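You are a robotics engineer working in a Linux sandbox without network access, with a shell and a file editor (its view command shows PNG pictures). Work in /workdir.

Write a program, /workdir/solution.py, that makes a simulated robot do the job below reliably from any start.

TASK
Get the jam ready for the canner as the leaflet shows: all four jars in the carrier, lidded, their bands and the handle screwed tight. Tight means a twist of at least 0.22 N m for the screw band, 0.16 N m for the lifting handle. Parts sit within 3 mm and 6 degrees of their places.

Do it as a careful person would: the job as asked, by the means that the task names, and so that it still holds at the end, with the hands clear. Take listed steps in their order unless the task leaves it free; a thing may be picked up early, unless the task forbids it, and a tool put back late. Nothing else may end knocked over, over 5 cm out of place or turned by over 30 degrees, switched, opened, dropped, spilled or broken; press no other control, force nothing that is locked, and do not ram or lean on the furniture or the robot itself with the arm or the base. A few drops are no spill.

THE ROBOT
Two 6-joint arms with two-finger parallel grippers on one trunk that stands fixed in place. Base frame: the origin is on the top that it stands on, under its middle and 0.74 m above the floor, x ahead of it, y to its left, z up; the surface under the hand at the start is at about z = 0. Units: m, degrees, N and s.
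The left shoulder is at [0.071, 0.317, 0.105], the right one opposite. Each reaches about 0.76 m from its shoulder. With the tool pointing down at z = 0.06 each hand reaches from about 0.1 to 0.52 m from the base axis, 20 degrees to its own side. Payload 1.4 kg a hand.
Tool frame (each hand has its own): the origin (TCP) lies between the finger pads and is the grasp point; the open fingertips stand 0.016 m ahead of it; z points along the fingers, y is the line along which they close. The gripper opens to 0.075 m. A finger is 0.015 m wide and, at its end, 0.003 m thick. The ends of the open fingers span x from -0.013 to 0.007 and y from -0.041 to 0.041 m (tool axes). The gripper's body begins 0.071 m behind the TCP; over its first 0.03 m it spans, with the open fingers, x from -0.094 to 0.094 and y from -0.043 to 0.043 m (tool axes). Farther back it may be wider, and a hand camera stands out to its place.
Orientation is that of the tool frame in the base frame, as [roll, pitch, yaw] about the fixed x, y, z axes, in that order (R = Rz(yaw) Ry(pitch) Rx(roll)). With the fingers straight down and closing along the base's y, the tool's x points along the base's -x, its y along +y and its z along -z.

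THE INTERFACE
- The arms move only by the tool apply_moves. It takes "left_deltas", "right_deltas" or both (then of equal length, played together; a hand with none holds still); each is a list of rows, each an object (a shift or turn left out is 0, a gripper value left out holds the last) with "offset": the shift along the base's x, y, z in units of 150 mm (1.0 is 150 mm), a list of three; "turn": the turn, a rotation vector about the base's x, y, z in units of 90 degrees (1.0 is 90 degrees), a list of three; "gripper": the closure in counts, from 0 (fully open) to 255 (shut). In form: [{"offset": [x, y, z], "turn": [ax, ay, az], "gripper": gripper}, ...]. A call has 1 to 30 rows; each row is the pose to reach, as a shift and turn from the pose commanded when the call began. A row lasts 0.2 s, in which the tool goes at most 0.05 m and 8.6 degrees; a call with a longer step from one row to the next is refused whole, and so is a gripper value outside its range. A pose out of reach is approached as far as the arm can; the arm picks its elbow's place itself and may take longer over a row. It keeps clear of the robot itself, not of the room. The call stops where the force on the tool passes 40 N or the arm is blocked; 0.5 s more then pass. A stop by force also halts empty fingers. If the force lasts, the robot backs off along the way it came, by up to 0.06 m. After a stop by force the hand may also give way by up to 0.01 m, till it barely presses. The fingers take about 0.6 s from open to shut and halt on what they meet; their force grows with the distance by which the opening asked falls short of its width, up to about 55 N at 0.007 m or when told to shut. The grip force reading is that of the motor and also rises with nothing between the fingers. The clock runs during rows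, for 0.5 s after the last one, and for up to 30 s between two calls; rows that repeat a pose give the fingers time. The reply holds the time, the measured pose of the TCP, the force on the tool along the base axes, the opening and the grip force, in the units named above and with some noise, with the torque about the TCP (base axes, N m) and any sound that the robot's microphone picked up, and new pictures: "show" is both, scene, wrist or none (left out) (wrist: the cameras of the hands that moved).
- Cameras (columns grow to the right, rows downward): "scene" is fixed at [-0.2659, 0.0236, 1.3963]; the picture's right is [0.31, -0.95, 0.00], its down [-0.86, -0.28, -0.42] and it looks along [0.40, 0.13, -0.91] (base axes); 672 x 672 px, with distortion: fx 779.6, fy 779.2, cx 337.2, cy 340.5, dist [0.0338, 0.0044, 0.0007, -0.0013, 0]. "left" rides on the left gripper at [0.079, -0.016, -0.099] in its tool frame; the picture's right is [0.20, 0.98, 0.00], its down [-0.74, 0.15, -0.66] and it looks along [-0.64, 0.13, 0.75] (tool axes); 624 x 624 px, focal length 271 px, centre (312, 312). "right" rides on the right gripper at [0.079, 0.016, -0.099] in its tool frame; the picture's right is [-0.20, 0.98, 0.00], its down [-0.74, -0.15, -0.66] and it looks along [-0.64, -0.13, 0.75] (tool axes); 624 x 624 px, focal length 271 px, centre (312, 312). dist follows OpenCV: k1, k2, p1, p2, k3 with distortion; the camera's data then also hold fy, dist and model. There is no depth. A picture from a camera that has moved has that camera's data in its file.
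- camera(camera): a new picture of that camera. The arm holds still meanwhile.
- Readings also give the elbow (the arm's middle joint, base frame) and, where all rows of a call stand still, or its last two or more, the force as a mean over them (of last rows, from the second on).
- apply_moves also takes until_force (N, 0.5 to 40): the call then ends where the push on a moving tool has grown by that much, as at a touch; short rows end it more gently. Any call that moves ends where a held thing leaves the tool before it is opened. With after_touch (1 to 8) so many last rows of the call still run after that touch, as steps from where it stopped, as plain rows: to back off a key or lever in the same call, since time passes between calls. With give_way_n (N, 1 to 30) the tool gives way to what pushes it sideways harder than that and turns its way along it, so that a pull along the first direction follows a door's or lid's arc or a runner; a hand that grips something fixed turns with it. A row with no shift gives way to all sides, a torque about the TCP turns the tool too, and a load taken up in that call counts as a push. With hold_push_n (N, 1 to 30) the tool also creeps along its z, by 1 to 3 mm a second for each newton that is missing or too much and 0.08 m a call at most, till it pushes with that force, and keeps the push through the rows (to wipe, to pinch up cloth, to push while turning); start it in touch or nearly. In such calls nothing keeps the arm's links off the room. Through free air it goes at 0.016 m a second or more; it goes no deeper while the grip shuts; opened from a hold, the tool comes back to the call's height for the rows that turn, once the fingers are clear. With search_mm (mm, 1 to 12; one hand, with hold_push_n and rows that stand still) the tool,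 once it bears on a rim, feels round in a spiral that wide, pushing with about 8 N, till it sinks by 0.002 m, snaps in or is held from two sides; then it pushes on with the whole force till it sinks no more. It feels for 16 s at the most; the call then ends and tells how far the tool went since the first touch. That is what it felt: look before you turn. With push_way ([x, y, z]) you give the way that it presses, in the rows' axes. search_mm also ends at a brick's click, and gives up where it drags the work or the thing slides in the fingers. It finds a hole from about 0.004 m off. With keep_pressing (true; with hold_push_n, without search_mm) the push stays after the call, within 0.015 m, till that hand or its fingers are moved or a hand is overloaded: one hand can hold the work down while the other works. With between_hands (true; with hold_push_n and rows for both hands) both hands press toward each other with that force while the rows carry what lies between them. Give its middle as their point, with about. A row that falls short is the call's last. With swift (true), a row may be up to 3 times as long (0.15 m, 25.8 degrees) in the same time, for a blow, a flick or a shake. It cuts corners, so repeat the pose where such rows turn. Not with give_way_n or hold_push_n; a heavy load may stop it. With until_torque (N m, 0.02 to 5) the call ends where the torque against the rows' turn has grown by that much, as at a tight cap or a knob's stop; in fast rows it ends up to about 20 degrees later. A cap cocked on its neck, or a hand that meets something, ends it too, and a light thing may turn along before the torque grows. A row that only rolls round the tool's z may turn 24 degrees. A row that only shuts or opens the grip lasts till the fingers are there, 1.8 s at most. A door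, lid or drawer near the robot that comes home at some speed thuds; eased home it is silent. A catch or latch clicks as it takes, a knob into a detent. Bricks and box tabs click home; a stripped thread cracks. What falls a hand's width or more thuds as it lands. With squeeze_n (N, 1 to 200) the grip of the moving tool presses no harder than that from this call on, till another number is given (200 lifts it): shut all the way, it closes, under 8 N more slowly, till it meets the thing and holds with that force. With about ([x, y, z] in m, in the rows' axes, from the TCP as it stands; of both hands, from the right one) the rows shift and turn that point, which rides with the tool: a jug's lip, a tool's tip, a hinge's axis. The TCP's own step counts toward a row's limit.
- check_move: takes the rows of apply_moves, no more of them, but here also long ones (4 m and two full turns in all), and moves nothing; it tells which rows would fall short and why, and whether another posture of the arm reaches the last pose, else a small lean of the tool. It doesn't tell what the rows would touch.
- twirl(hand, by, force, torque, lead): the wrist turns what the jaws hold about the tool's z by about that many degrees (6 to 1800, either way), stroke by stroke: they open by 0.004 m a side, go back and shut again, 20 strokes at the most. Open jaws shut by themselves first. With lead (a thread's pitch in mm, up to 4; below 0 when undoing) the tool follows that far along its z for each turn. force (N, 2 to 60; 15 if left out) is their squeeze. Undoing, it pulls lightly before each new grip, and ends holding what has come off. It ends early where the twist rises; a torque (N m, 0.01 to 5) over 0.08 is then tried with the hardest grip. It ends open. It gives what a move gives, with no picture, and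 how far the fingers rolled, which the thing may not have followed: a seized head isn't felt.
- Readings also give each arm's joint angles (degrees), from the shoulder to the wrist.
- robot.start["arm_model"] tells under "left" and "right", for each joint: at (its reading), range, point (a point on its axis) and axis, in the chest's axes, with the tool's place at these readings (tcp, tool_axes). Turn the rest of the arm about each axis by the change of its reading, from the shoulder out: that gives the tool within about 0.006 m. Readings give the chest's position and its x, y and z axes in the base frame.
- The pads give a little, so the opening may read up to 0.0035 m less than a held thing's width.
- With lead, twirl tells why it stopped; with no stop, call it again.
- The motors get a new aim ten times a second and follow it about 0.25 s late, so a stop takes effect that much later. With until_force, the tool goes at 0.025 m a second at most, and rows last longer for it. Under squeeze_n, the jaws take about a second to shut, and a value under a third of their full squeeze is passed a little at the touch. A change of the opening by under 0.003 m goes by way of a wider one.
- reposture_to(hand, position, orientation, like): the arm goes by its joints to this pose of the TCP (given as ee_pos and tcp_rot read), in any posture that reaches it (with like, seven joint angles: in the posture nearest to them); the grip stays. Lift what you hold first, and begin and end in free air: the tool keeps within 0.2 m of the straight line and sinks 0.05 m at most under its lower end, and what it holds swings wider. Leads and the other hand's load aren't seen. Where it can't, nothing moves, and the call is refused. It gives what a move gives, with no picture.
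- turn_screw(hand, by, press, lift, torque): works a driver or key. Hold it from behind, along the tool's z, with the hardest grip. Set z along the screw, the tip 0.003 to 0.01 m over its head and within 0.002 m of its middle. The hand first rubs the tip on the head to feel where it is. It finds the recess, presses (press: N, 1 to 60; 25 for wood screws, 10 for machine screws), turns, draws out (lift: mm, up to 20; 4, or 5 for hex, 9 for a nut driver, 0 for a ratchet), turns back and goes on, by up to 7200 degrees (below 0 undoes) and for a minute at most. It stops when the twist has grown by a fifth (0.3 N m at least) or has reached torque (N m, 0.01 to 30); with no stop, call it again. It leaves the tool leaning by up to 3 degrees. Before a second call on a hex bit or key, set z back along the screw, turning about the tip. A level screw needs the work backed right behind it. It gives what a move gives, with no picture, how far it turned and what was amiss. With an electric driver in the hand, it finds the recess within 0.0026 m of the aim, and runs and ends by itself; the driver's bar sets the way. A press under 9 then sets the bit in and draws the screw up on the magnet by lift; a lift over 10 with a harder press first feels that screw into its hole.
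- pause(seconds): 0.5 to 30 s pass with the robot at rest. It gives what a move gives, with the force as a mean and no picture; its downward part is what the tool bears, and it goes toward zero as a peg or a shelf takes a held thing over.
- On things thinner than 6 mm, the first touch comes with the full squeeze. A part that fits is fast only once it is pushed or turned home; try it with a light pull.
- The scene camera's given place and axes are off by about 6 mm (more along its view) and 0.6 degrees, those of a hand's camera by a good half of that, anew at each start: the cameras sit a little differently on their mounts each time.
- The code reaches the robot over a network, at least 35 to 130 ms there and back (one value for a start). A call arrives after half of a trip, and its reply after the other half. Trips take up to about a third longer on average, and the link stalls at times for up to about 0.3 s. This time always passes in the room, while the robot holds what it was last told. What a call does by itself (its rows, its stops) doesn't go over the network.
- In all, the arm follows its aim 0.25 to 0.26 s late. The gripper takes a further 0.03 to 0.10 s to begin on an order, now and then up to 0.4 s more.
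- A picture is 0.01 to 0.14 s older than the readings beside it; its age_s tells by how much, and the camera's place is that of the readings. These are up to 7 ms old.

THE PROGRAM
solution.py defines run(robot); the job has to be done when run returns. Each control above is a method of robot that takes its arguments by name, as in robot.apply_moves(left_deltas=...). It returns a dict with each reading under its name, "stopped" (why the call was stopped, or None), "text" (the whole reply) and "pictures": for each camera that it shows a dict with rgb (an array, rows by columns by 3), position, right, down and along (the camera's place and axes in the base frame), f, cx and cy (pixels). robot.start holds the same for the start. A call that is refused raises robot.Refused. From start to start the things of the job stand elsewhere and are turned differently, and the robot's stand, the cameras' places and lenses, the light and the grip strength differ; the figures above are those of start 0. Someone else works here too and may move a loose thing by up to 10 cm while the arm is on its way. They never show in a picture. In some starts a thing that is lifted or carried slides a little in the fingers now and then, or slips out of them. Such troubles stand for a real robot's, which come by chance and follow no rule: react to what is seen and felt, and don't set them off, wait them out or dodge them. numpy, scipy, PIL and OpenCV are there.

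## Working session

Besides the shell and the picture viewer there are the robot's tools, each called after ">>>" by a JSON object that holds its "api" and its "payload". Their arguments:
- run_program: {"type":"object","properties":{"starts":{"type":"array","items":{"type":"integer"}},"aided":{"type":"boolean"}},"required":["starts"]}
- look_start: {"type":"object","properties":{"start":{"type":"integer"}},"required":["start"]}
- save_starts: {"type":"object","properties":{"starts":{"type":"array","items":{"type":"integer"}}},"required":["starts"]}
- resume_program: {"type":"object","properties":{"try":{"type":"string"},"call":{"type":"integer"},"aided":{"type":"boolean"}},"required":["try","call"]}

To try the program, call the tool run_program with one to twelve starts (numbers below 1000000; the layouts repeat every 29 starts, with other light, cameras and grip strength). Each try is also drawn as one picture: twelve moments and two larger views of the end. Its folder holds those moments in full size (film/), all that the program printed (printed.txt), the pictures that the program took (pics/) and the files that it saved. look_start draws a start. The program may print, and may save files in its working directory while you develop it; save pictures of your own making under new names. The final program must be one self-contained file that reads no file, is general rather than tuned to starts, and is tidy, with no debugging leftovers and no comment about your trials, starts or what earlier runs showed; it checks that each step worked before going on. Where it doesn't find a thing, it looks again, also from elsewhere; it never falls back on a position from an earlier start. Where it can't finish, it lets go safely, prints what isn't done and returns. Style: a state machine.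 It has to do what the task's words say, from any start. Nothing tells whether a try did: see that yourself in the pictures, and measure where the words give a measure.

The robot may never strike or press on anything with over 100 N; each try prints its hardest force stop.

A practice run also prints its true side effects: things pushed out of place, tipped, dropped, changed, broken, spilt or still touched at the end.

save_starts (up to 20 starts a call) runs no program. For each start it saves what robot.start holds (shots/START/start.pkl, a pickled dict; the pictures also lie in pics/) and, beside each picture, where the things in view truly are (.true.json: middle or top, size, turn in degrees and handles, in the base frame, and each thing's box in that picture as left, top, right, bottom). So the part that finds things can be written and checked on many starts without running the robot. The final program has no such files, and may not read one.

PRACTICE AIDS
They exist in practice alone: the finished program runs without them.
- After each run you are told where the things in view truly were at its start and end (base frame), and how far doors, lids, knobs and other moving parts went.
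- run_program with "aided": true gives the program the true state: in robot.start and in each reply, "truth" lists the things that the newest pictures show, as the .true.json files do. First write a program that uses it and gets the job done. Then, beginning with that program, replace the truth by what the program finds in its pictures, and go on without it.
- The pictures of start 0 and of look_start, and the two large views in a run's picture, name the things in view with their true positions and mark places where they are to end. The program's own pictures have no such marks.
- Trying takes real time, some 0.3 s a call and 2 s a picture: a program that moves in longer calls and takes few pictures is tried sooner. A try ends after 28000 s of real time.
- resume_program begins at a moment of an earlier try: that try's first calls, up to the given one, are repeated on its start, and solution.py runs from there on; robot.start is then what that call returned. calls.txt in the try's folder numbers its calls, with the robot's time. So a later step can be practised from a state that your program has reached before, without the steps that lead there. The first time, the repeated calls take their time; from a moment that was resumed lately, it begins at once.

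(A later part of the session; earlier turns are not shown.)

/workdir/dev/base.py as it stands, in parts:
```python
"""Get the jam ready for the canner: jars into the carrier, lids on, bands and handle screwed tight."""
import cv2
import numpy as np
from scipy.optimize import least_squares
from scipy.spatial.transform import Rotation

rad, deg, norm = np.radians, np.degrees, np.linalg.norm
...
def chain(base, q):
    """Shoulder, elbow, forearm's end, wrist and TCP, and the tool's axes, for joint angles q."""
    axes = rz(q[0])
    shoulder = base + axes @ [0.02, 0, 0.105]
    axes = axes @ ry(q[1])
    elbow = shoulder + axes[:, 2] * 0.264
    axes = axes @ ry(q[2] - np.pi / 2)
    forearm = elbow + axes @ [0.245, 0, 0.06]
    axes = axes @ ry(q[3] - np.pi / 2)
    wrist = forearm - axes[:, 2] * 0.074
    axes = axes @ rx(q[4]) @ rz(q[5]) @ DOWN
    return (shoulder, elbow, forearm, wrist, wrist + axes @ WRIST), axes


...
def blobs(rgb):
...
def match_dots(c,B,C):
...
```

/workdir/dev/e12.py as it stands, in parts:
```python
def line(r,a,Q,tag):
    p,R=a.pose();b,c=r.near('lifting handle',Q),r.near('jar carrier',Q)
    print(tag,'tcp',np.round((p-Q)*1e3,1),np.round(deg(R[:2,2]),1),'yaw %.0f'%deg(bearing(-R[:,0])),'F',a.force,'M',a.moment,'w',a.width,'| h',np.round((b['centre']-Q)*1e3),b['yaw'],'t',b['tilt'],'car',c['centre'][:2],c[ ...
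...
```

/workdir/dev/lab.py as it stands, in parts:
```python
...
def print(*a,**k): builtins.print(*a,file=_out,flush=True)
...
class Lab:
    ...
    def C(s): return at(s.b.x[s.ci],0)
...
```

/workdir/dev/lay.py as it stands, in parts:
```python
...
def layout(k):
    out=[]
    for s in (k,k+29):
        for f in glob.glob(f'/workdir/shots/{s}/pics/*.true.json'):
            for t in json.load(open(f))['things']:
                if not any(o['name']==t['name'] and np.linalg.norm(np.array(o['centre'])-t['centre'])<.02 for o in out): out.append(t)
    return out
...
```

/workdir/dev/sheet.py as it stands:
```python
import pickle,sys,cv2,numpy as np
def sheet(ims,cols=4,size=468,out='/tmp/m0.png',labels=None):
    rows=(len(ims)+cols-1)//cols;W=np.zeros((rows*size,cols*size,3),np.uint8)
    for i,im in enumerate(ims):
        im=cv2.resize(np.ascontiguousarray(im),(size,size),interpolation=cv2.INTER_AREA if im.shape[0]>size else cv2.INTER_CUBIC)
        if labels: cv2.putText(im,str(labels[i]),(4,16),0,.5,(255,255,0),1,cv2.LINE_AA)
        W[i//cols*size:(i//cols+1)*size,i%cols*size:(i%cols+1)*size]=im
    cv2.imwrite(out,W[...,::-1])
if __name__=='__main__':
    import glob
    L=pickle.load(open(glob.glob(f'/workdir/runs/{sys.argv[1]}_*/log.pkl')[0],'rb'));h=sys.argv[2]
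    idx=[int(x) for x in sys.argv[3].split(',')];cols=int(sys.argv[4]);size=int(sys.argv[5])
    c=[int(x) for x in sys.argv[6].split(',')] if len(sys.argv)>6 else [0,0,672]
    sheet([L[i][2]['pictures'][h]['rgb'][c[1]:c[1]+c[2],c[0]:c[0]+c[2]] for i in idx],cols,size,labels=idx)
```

View /tmp/m0.png

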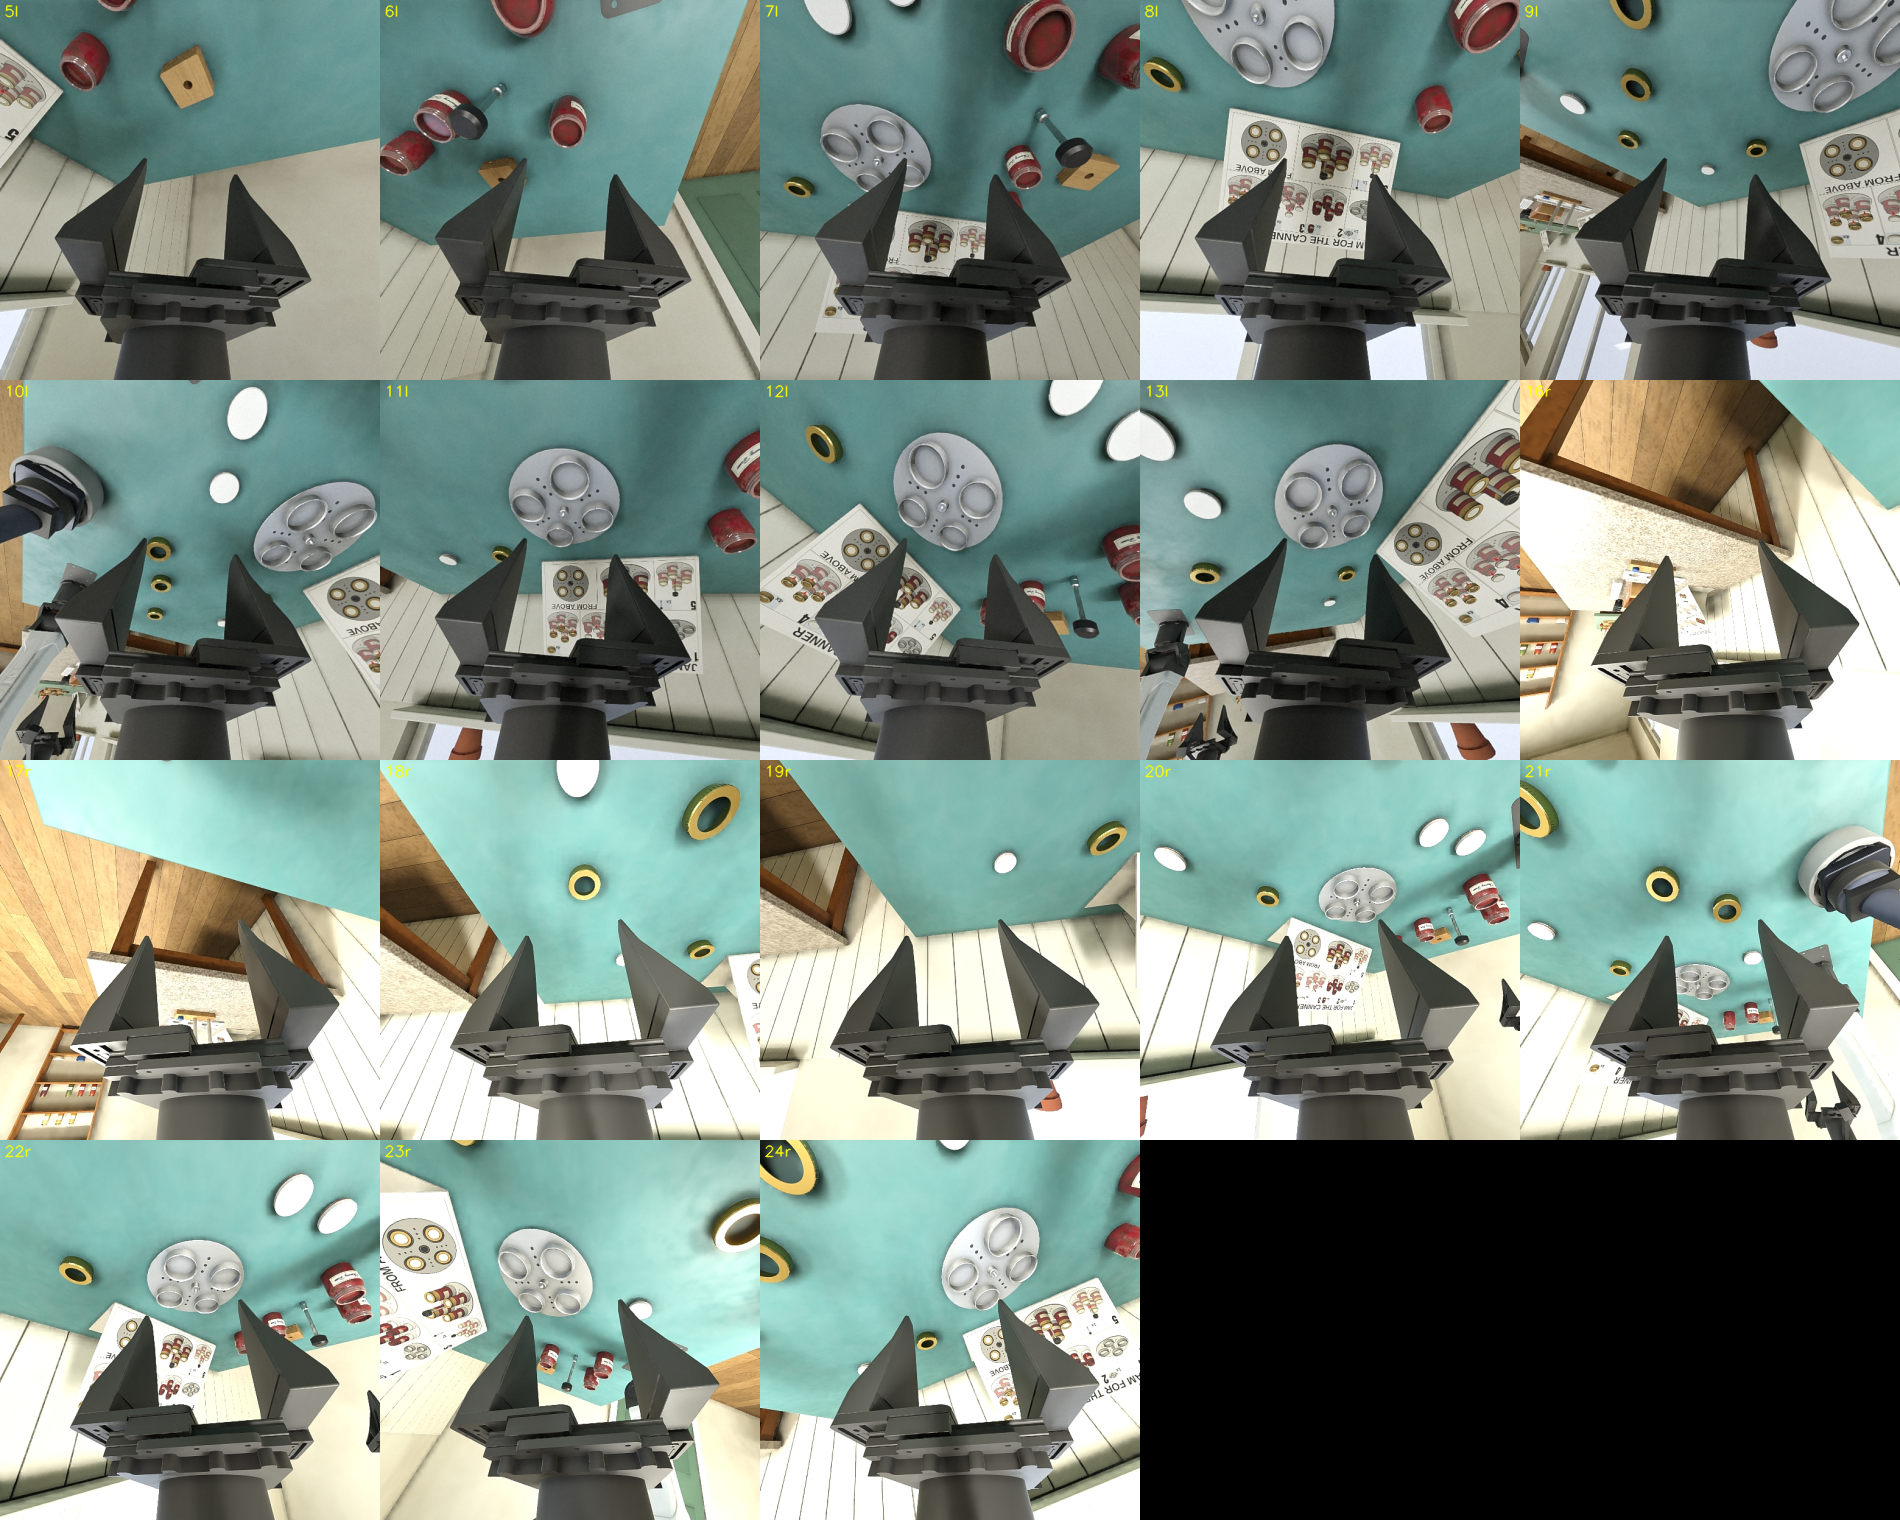

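```bash
cd /workdir/dev; cat > v2.py <<'E'
import pickle,sys
from sheet import sheet
ims=[];lab=[]
for run in sys.argv[1:]:
  L=pickle.load(open(f'/workdir/runs/{run}_start19/log.pkl','rb'))
  for i,(n,k,o) in enumerate(L[1:],1):
    for h,p in o.get('pictures',{}).items():
        if h!='scene': ims.append(p['rgb'][60:460,112:512]);lab.append(f'{run}.{i}{h[0]}')
print(len(ims))
sheet(ims[6:26],5,380,labels=lab[6:26])
E
python v2.py 010
```

```text
19
```

View /tmp/m0.png

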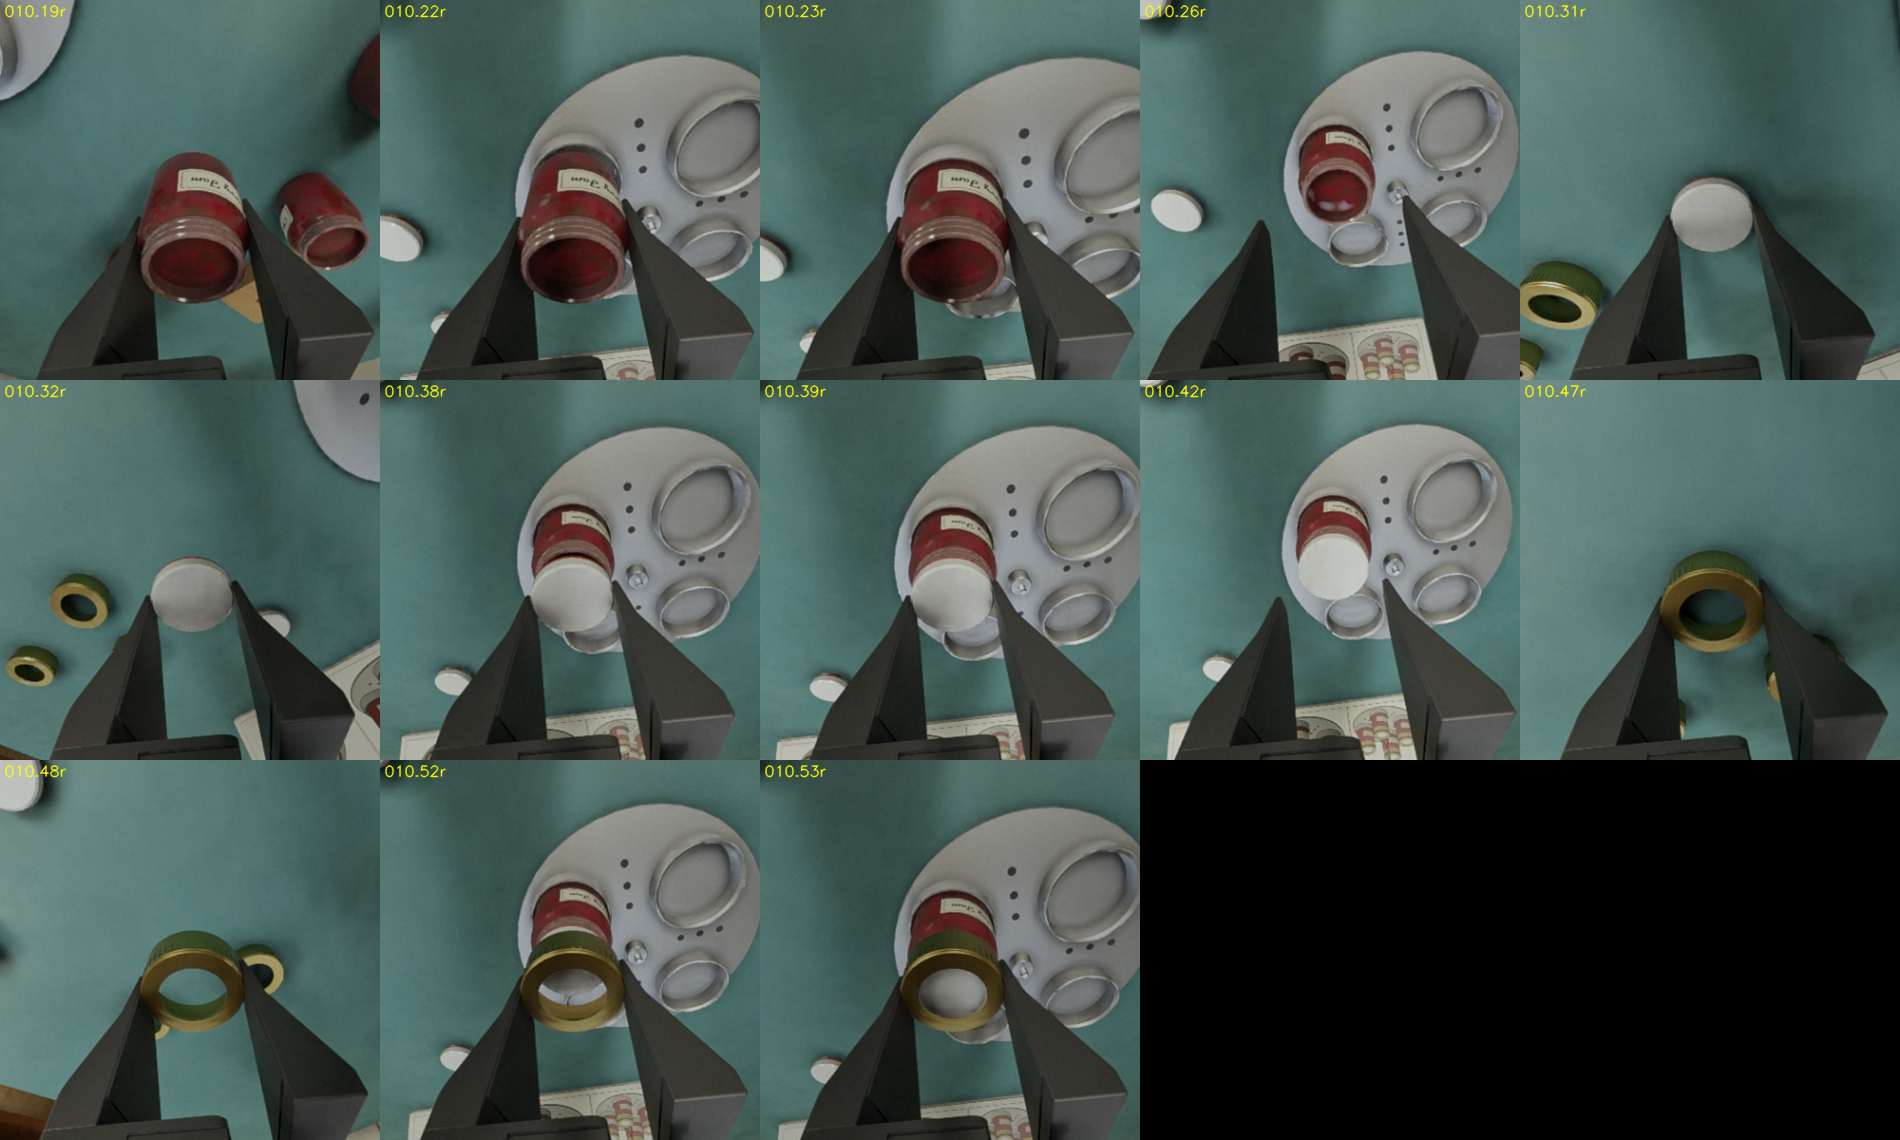

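```bash
mkdir -p /workdir/dev/s; cd /workdir/dev; cat > s/a_geom.py <<'E'
"""Get the jam ready for the canner: jars into the carrier, lids on, bands and handle screwed tight.

The hand cameras find the parts and, on the carrier's pattern of dots, the errors of the arms.
A state machine then fetches one part after another, places it, screws it on and checks it.
Lengths are in metres, angles in radians, forces in newtons.
"""
from dataclasses import dataclass
from itertools import product

import cv2
import numpy as np
from scipy.spatial.transform import Rotation

rad, deg, norm = np.radians, np.degrees, np.linalg.norm
UP = np.array([0.0, 0.0, 1.0])
DOWN = np.diag([-1.0, 1.0, -1.0])


# ---------------------------------------------------------------- geometry (single values or arrays of them)

def about(axis, angle):
    """The rotation about the base's x (0), y (1) or z (2)."""
    i, j = (axis + 1) % 3, (axis + 2) % 3
    matrix = np.zeros(np.shape(angle) + (3, 3))
    matrix[..., axis, axis] = 1
    matrix[..., i, i] = matrix[..., j, j] = np.cos(angle)
    matrix[..., j, i], matrix[..., i, j] = np.sin(angle), -np.sin(angle)
    return matrix


def rot(vector):
    return Rotation.from_rotvec(np.array(vector, float)).as_matrix()


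def rotvec(matrix):
    return Rotation.from_matrix(matrix).as_rotvec()


def undo(matrix):
    return np.swapaxes(matrix, -1, -2)


def apply(matrix, vector):
    return (matrix @ np.asarray(vector)[..., None])[..., 0]


def vector(x, y, z):
    return np.stack(np.broadcast_arrays(x, y, z), -1).astype(float)


def at(point, z):
    return vector(point[..., 0], point[..., 1], z)


def polar(radius, angle, z=0.0):
    return vector(radius * np.cos(angle), radius * np.sin(angle), z)


def bearing(point):
    return np.arctan2(point[..., 1], point[..., 0])


def span(point):
    return np.hypot(point[..., 0], point[..., 1])


def wrap(angle):
    return (angle + np.pi) % (2 * np.pi) - np.pi


def attitude(heading, lean):
    """Tool axes with a level line of closing, the fingers leaning toward the heading."""
    return about(2, heading) @ about(1, -np.asarray(lean)) @ DOWN


def heading_and_lean(axes):
    heading = bearing(axes[..., 1]) - np.pi / 2
    return heading, np.arctan2((axes[..., 2] * polar(1, heading)).sum(-1), -axes[..., 2, 2])


# ---------------------------------------------------------------- the arms' build

LOW, HIGH = rad([-148, -88, 2, -88, -88, -118]), rad([148, 118, 175, 88, 88, 118])
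FRICTION_LAG = rad([0.27, 0.75, 0.7, 0.65, 0.63, 0.63])
BACKLASH = rad([0.16, 0.05, 0.05, 0.05, 0.05, 0.05])
STIFFNESS = np.array([80.0, 80.0, 80.0, 10.0, 10.0, 10.0])
WRIST = np.array([0.044, 0.0, 0.1663])
FULL_OPENING = 0.075


def chain(base, q):
    """Shoulder, elbow, forearm's end, wrist and TCP, and the tool's axes, for joint angles q."""
    axes = about(2, q[..., 0])
    shoulder = base + axes @ [0.02, 0, 0.105]
    axes = axes @ about(1, q[..., 1])
    elbow = shoulder + axes[..., 2] * 0.264
    axes = axes @ about(1, q[..., 2] - np.pi / 2)
    forearm = elbow + axes @ [0.245, 0, 0.06]
    axes = axes @ about(1, q[..., 3] - np.pi / 2)
    wrist = forearm - axes[..., 2] * 0.074
    axes = axes @ about(0, q[..., 4]) @ about(2, q[..., 5]) @ DOWN
    return (shoulder, elbow, forearm, wrist, wrist + axes @ WRIST), axes


def forward(base, q):
    points, axes = chain(base, q)
    return points[-1], axes


def inverse(base, position, axes):
    """Joint angles for a tool pose; not a number where it is too far."""
    wrist = position - axes @ WRIST - base
    swing = bearing(wrist)
    local = about(2, -swing) @ axes @ DOWN
    pitch = np.arctan2(local[..., 0, 2], local[..., 2, 2])
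    out, up = span(wrist) - 0.02 + 0.074 * np.sin(pitch), wrist[..., 2] - 0.105 + 0.074 * np.cos(pitch)
    upper, lower = 0.264, np.hypot(0.245, 0.06)
    cosine = (out ** 2 + up ** 2 - upper ** 2 - lower ** 2) / (2 * upper * lower)
    bend = np.arccos(np.where(abs(cosine) > 1, np.nan, cosine))
    shoulder = np.arctan2(out, up) - np.arctan2(lower * np.sin(bend), upper + lower * np.cos(bend))
    elbow = bend + np.arctan2(0.06, 0.245)
    return np.stack([swing, shoulder, elbow, np.pi + pitch - shoulder - elbow,
                     np.arcsin(np.clip(-local[..., 1, 2], -1, 1)), np.arctan2(local[..., 1, 0], local[..., 1, 1])], -1)


def margin(q):
    """Degrees left to the nearest joint limit or to a stretched elbow."""
    left = np.minimum(np.minimum(q - LOW, HIGH - q).min(-1), (q[..., 2] - rad(30)) / 2)
    return np.nan_to_num(deg(left), nan=-99.0)


E
cat > s/b_arm.py <<'E'
class Belief:
    """An extended Kalman filter over the arms' errors and the places of things."""

    def __init__(self):
        self.x, self.cov = np.zeros(0), np.zeros((0, 0))

    def add(self, values, sigmas):
        index = np.arange(len(self.x), len(self.x) + len(values))
        self.x = np.r_[self.x, values]
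        self.cov = np.pad(self.cov, (0, len(values)))
        self.reset(index, values, sigmas)
        return index

    def reset(self, index, values, sigmas):
        self.x[index] = values
        self.cov[index, :] = self.cov[:, index] = 0
        self.loosen(index, sigmas)

    def loosen(self, index, sigmas):
        self.cov[index, index] += np.square(sigmas)

    def update(self, index, residual, gate=np.inf):
        """Fit residual(states), scaled to unit noise, unless that takes a step of over `gate` sigmas."""
        x, probes = self.x, np.vstack([np.zeros(len(self.x)), 1e-6 * np.eye(len(self.x))[index]])
        for _ in range(4):
            r = residual(x + probes)
            jac = (r[1:] - r[0]).T / 1e-6
            cross = self.cov[:, index] @ jac.T
            weight = np.linalg.inv(jac @ cross[index] + np.eye(len(jac)))
            pull = weight @ (jac @ (x - self.x)[index] - r[0])
            x = self.x + cross @ pull
        if not pull @ jac @ (x - self.x)[index] <= gate ** 2:
            return False
        cov = self.cov - cross @ weight @ cross.T
        self.x, self.cov = x, (cov + cov.T) / 2
        return True


class Arm:
    """One arm: where it truly is, given its readings and their estimated errors."""

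    def __init__(self, name, start, belief):
        self.name, self.belief = name, belief
        self.side = 1 if name == "left" else -1
        self.base = np.array([0.06, 0.3 * self.side, 0.0])
        self.home = inverse(self.base, np.array([0.398, 0.295 * self.side, 0.12]), DOWN)
        self.q, self.play = None, np.zeros(6)
        self.read(start)
        self.aim = self.q
        position, axes = forward(self.base, self.q)
        picture = start["pictures"][name]
        self.mount = (axes.T @ (picture["position"] - position),
                      axes.T @ np.array([picture["right"], picture["down"], picture["along"]]).T)
        # Joint offsets, a shift of the whole arm, and the camera's shift and turn on its mount.
        self.errors = belief.add(np.zeros(15), np.r_[rad([0.6, 0.6, 0.8, 2.5, 2.5, 4]), [0.003] * 6, rad([0.35] * 3)])

    def read(self, reply):
        self.reading = {"position": reply[self.name + "_ee_pos"], "orientation": reply[self.name + "_tcp_rot"],
                        "like": reply[self.name + "_joint angles"]}
        axes = Rotation.from_euler("xyz", self.reading["orientation"], degrees=True).as_matrix()
        q = inverse(self.base, np.array(self.reading["position"]), axes)
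        if self.q is not None:
            self.play = np.clip(self.play - (q - self.q) / 2, -BACKLASH, BACKLASH)
        self.q = q
        self.width = reply[self.name + "_grip_width"]
        self.force, self.moment = np.array(reply[self.name + "_ft_force"]), np.array(reply[self.name + "_moment"])

    def shift(self, errors):
        return errors[..., 6:9] + forward(self.base, self.home)[0] - forward(self.base, self.home + errors[..., :6])[0]

    def pose(self, q=None, x=None):
        errors = (self.belief.x if x is None else x)[..., self.errors]
        position, axes = forward(self.base, (self.q + self.play if q is None else q) + errors[..., :6])
        return position + self.shift(errors), axes

    def joints(self, position, axes):
        errors = self.belief.x[self.errors]
        return inverse(self.base, position - self.shift(errors), axes) - errors[:6]

    def jacobian(self, q):
        position, axes = self.pose(q + 1e-5 * np.vstack([np.zeros(6), np.eye(6)]))
        return np.c_[position[1:] - position[0], rotvec(axes[1:] @ axes[0].T)].T / 1e-5

    def camera(self, q, x):
        position, axes = self.pose(q, x)
        errors = x[..., self.errors]
        return position + apply(axes, self.mount[0] + errors[..., 9:12]), axes @ rot(errors[..., 12:15]) @ self.mount[1]


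E
cat > ds.py <<'E'
# dataset loader: (start) -> list of (hand, picture, q+play), truth
import pickle,numpy as np
from lay import layout
STARTS=[0,3,4,5,8,13,16,17,21,38]
def load(s,run='017'):
    L=pickle.load(open(f'/workdir/runs/{run}_start{s}/log.pkl','rb'));V=[];T=[]
    for n,k,o in L:
        for t in o.get('truth',[]):
            if not any(u['name']==t['name'] and np.linalg.norm(np.array(u['centre'])-t['centre'])<.02 for u in T): T.append(t)
        if n=='start': continue
        for h,p in o.get('pictures',{}).items():
            if h!='scene': V.append((h,p,k['st'][h][0]+k['st'][h][2]))
    return L[0][2],V,T
E
cat > c1.py <<'E'
exec(open('s/a_geom.py').read());exec(open('s/b_arm.py').read())
import base as B0,ds,pickle
np.set_printoptions(precision=2,suppress=True,linewidth=170)
cams={}
for s in ds.STARTS:
    st,V,T=ds.load(s);b=Belief();A={h:Arm(h,st,b) for h in('left','right')};jit=b.add(np.zeros(6),np.zeros(6))
    c=[t for t in T if t['name']=='jar carrier'][0];C=np.r_[c['centre'][:2],rad(c['yaw'])];n=[]
    for rep in range(1):
      for h,p,q in V:
        a=A[h];m=B0.match_dots(a.camera(q,b.x),B0.blobs(p['rgb']),C)
        n.append(0 if m is None else len(m[0]))
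        if m is None: continue
        b.reset(jit,np.zeros(6),[.0004]*3+[.0015]*3);P=m[0]@about(2,C[2]).T+at(C,0)
        def res(x):
            o,R=a.camera(q,x);X=(P-(o+x[:,jit[:3]])[:,None])@(rot(x[:,jit[3:]])@R)
            return ((X[...,:2]/X[...,2:]*270.7+311.5-m[1])/.25).reshape(len(x),-1)
        if not b.update(np.r_[a.errors,jit],res,6): n[-1]*=-1
    print(s,C[:2],n,len(T))
    cams[s]=[A[h].camera(q,b.x) for h,p,q in V]
pickle.dump(cams,open('cams.pkl','wb'))
from lay import layout
print([(k,[round(v,2) for v in t['centre'][:2]],t['yaw']) for k in range(29) for t in layout(k) if t['name']=='leaflet'])
print([t for t in layout(0) if t['name']=='leaflet'])
E
time python c1.py
```

```text
0 [0.4  0.18] [0, 0, 9, 6, 10, 9, 12, 12, 12, 0, 0, 0, 0, 0, 0, 9, 12, 11] 16
3 [0.34 0.23] [0, 0, 7, 0, 0, 11, 8, 10, 8, 0, 0, 0, 0, 0, 0, 5, 8, 11] 16
4 [0.27 0.17] [0, 0, 11, 0, 0, 12, 12, 12, 12, 0, 0, 0, 0, 9, 0, 12, 12, 12] 17
5 [0.41 0.03] [0, 0, 0, 0, 9, 0, 9, 10, 9, 0, 0, 0, 0, 8, 0, 12, 11, 12] 16
8 [0.4  0.28] [0, 0, 9, 10, 0, 6, 11, 12, 12, 0, 0, 0, 0, 0, 0, 0, 0, 0] 16
13 [0.35 0.34] [0, 6, 11, 6, 0, 0, 12, 12, 12, 0, 0, 0, 0, 0, 0, 0, 0, 0] 16
16 [ 0.26 -0.12] [0, 0, 0, 0, 11, 0, 11, 11, 10, 0, 0, 11, 0, 0, 12, 12, 10, 11] 16
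17 [0.21 0.05] [0, 0, 0, 0, 0, 7, 9, 9, 7, 0, 0, 0, 0, 10, 5, 11, 11, 12] 16
21 [0.37 0.27] [0, 0, 12, 6, 0, 8, 12, 12, 12, 0, 0, 0, 0, 0, 0, 0, 0, 9] 16
38 [ 0.23 -0.17] [0, 0, 0, 0, 10, 0, 12, 12, 11, 0, 0, 10, 0, 0, 12, 11, 12, 11] 16
[(1, [0.66, 0.02], -93.0), (2, [0.69, 0.13], -95.0), (3, [0.68, 0.12], -93.0), (4, [0.58, 0.25], -84.0), (5, [0.68, 0.15], -87.0), (7, [0.68, 0.07], -84.0), (8, [0.68, 0.28], -98.0), (10, [0.67, 0.11], -92.0), (11, [0.68, 0.07], -92.0), (12, [0.69, 0.34], -87.0), (13, [0.71, 0.27], -86.0), (14, [0.67, 0.27], -88.0), (15, [0.68, 0.29], -87.0), (16, [0.54, -0.08], -87.0), (17, [0.63, -0.1], -84.0), (18, [0.67, 0.15], -80.0), (19, [0.65, -0.29], -75.0), (20, [0.66, 0.21], -81.0), (21, [0.68, 0.08], -87.0), (22, [0.69, 0.27], -86.0), (23, [0.71, 0.05], -87.0), (24, [0.7, 0.06], -84.0), (25, [0.7, 0.14], -85.0), (26, [0.67, 0.14], -94.0), (27, [0.62, 0.01], -103.0), (28, [0.65, 0.22], -98.0)]
[]
real	0m7.748s
user	0m7.460s
sys	0m0.349s
```

```bash
cd /workdir/dev; cat > c2.py <<'E'
exec(open('s/a_geom.py').read())
import ds,pickle
from sheet import sheet
np.set_printoptions(precision=2,suppress=True,linewidth=170)
cams=pickle.load(open('cams.pkl','rb'))
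def ring(r,z,n=48): return polar(r,np.arange(n)*2*np.pi/n,z)
PROF={'jam jar':[(.022,.005),(.02,.068)],'jar lid':[(.018,.015)],'screw band':[(.022,.002),(.022,.021)],'lifting handle':[(.013,.11),(.013,.124)],'jar carrier':[(.095,.005)],'handle holder':[(.028,.028)]}
COL={'jam jar':(255,0,0),'jar lid':(0,0,255),'screw band':(255,200,0),'lifting handle':(0,0,0),'jar carrier':(150,150,150),'handle holder':(255,0,255),'t':(0,200,0)}
ims=[];ims2=[];labs=[]
for s in ds.STARTS:
  st,V,T=ds.load(s)
  for hand in('left','right'):
    P1=np.full((380,380,3),255,np.uint8);P2=P1.copy();tabs=[]
    for (h,p,q),(o,R) in zip(V,cams[s]):
        if h!=hand: continue
        im=cv2.GaussianBlur(p['rgb'].astype(np.float32),(0,0),1)+4
        top=im[:250].reshape(-1,3);teal=(top[:,1]>1.2*top[:,0])&(top[:,2]>1.15*top[:,0]);tab=np.median(top[teal],0);tabs.append(tab)
        Lg=np.log(im/tab);a=Lg[...,0]-Lg[...,1];b=Lg[...,2]-Lg[...,1];l=Lg[...,1]
        allm=np.zeros((624,624),np.uint8);S={}
        for t in T:
            if t['name'] not in PROF: continue
            X=(np.vstack([ring(*r) for r in PROF[t['name']]])+at(np.array(t['centre']),0)-o)@R
            if X[:,2].min()<.03 or np.linalg.norm(X.mean(0))>.4: continue
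            U=X[:,:2]/X[:,2:]*270.7+311.5;m=np.zeros((624,624),np.uint8);cv2.fillConvexPoly(m,cv2.convexHull(U.astype(np.int32)),1);m[255:]=0
            S.setdefault(t['name'],[]).append(m>0);allm|=m
        Y,Xx=np.mgrid[0:624,0:624];d=np.stack([(Xx-311.5)/270.7,(Y-311.5)/270.7,np.ones_like(Y)],-1)@R.T;G=o+d*(-o[2]/d[...,2:])
        S['t']=[(d[...,2]<0)&(G[...,0]>.14)&(G[...,0]<.43)&(abs(G[...,1])<.55)&(cv2.dilate(allm,np.ones((61,61)))==0)&(Y<255)]
        for n,ms in S.items():
            m=np.any(ms,0);i=np.flatnonzero(m)
            if not len(i): continue
            i=np.random.choice(i,400)
            for u,v,w in zip(a.ravel()[i],b.ravel()[i],l.ravel()[i]):
                cv2.circle(P1,(int(70+u*130),int(120-v*160)),0,COL[n],-1);cv2.circle(P2,(int(70+u*130),int(130-w*110)),0,COL[n],-1)
    print(s,hand,np.median(tabs,0),np.std(np.log(tabs),0))
    for P,y0,sc in((P1,120,160),(P2,130,110)):
        for k in(0,.5,1,1.5,2): cv2.line(P,(int(70+k*130),0),(int(70+k*130),380),(200,200,200))
        for k in(.5,0,-.5,-1,-1.5): cv2.line(P,(0,int(y0-k*sc)),(380,int(y0-k*sc)),(200,200,200))
    if s in(0,3,4,13,38): ims.append(P1);ims2.append(P2);labs.append(f'{s}{hand[0]}')
sheet(ims[:5]+ims2[:5]+ims[5:]+ims2[5:],5,380,labels=labs[:5]*2+labs[5:]*2)
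E
time python c2.py
```

```text
0 left [ 95.77 136.95 133.78] [0.06 0.05 0.05]
0 right [145.22 202.04 191.79] [0.06 0.05 0.05]
3 left [ 95.09 137.56 132.78] [0.07 0.06 0.06]
3 right [140.83 204.48 197.11] [0.04 0.04 0.04]
4 left [ 87.4  123.2  115.45] [0.08 0.07 0.07]
4 right [109.18 150.99 142.16] [0.09 0.09 0.09]
5 left [ 82.92 118.55 111.33] [0.08 0.07 0.07]
5 right [ 79.59 110.4  104.59] [0.06 0.06 0.06]
8 left [ 97.81 132.22 124.35] [0.06 0.06 0.06]
8 right [ 94.03 131.46 123.34] [0.05 0.05 0.05]
13 left [ 96.3  122.23 121.38] [0.05 0.05 0.05]
13 right [116.3  161.07 156.28] [0.04 0.04 0.04]
16 left [110.4  148.88 143.25] [0.06 0.05 0.06]
16 right [114.87 154.58 151.63] [0.04 0.03 0.04]
17 left [101.44 135.58 131.74] [0.09 0.09 0.09]
17 right [106.44 144.33 138.47] [0.07 0.06 0.06]
21 left [104.11 138.93 127.23] [0.06 0.06 0.06]
21 right [105.83 146.52 142.28] [0.07 0.06 0.06]
38 left [ 76.93 112.1  109.22] [0.11 0.09 0.09]
38 right [ 73.83 107.37 107.77] [0.09 0.08 0.07]
real	0m9.813s
user	0m9.575s
sys	0m0.432s
```

View /tmp/m0.png

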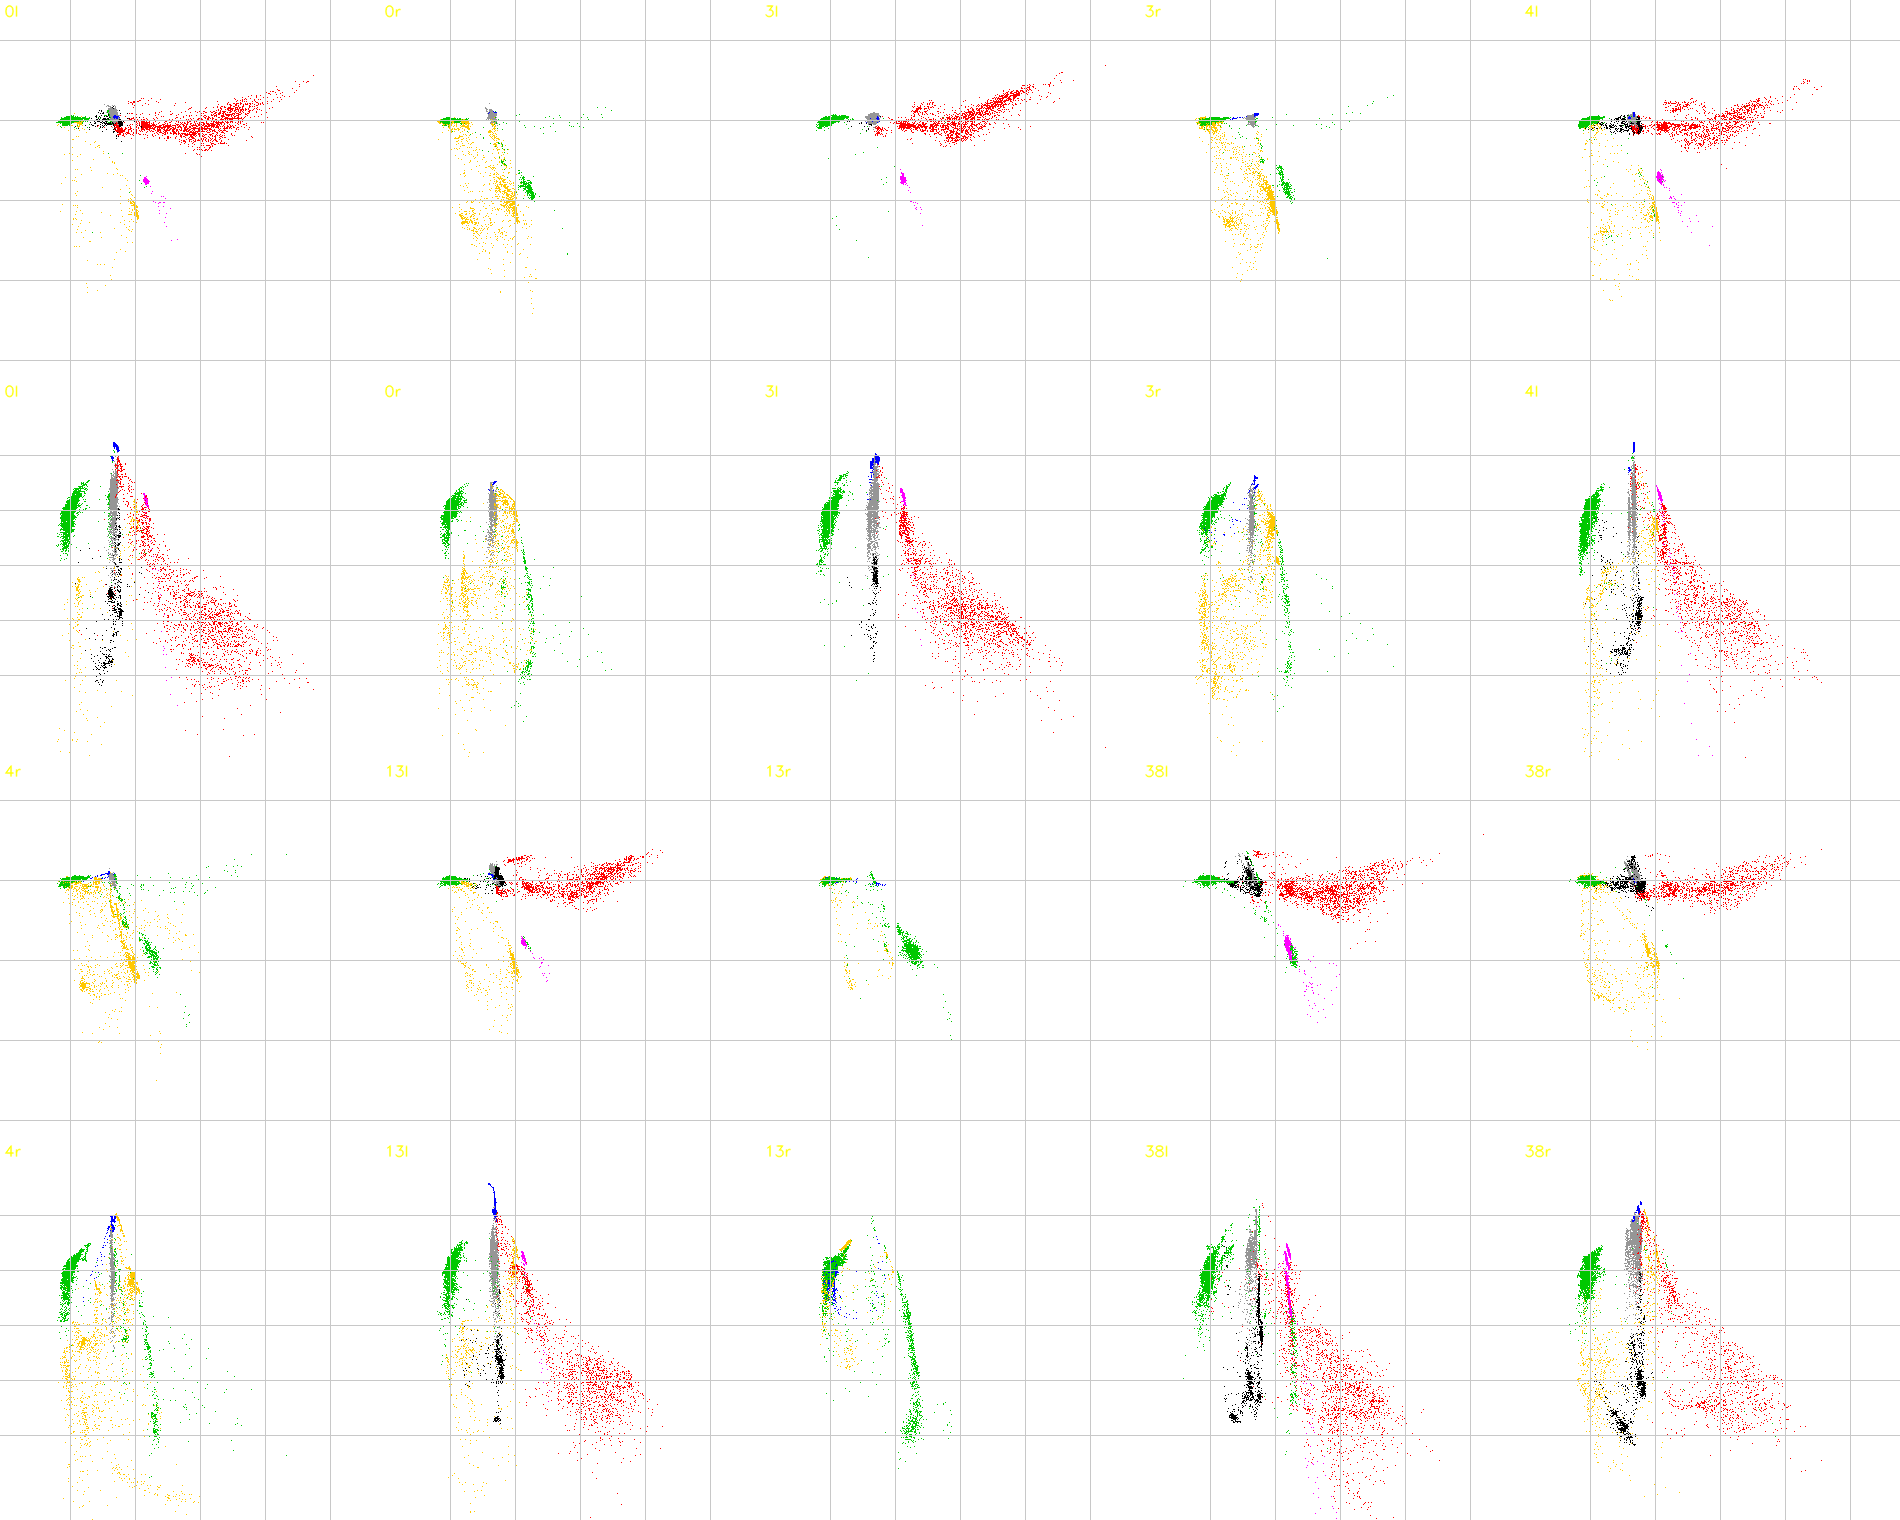

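```bash
cd /workdir/dev; cat > v3.py <<'E'
import pickle,sys,glob
from sheet import sheet
ims=[];lab=[]
for run in ('013','014','015'):
  L=pickle.load(open(f'/workdir/runs/{run}_start19/log.pkl','rb'))
  for i,(n,k,o) in enumerate(L[1:],1):
    for h,p in o.get('pictures',{}).items():
        if h!='scene': ims.append(p['rgb'][70:370,162:462]);lab.append(f'{run}.{i}{h[0]}')
print(lab)
idx=[i for i,l in enumerate(lab) if l.startswith('014')][:8]
sheet([ims[i] for i in idx],4,470,labels=[lab[i] for i in idx])
E
python v3.py
```

```text
['013.3r', '013.11r', '013.20r', '013.29r', '013.38r', '013.47r', '013.56r', '013.65r', '014.4r', '014.5r', '014.7r', '014.8r', '014.9r', '014.14r', '014.15r', '014.21r', '014.33r', '014.45r', '014.57r', '014.69r', '014.81r', '015.3r', '015.25r', '015.58r']
```

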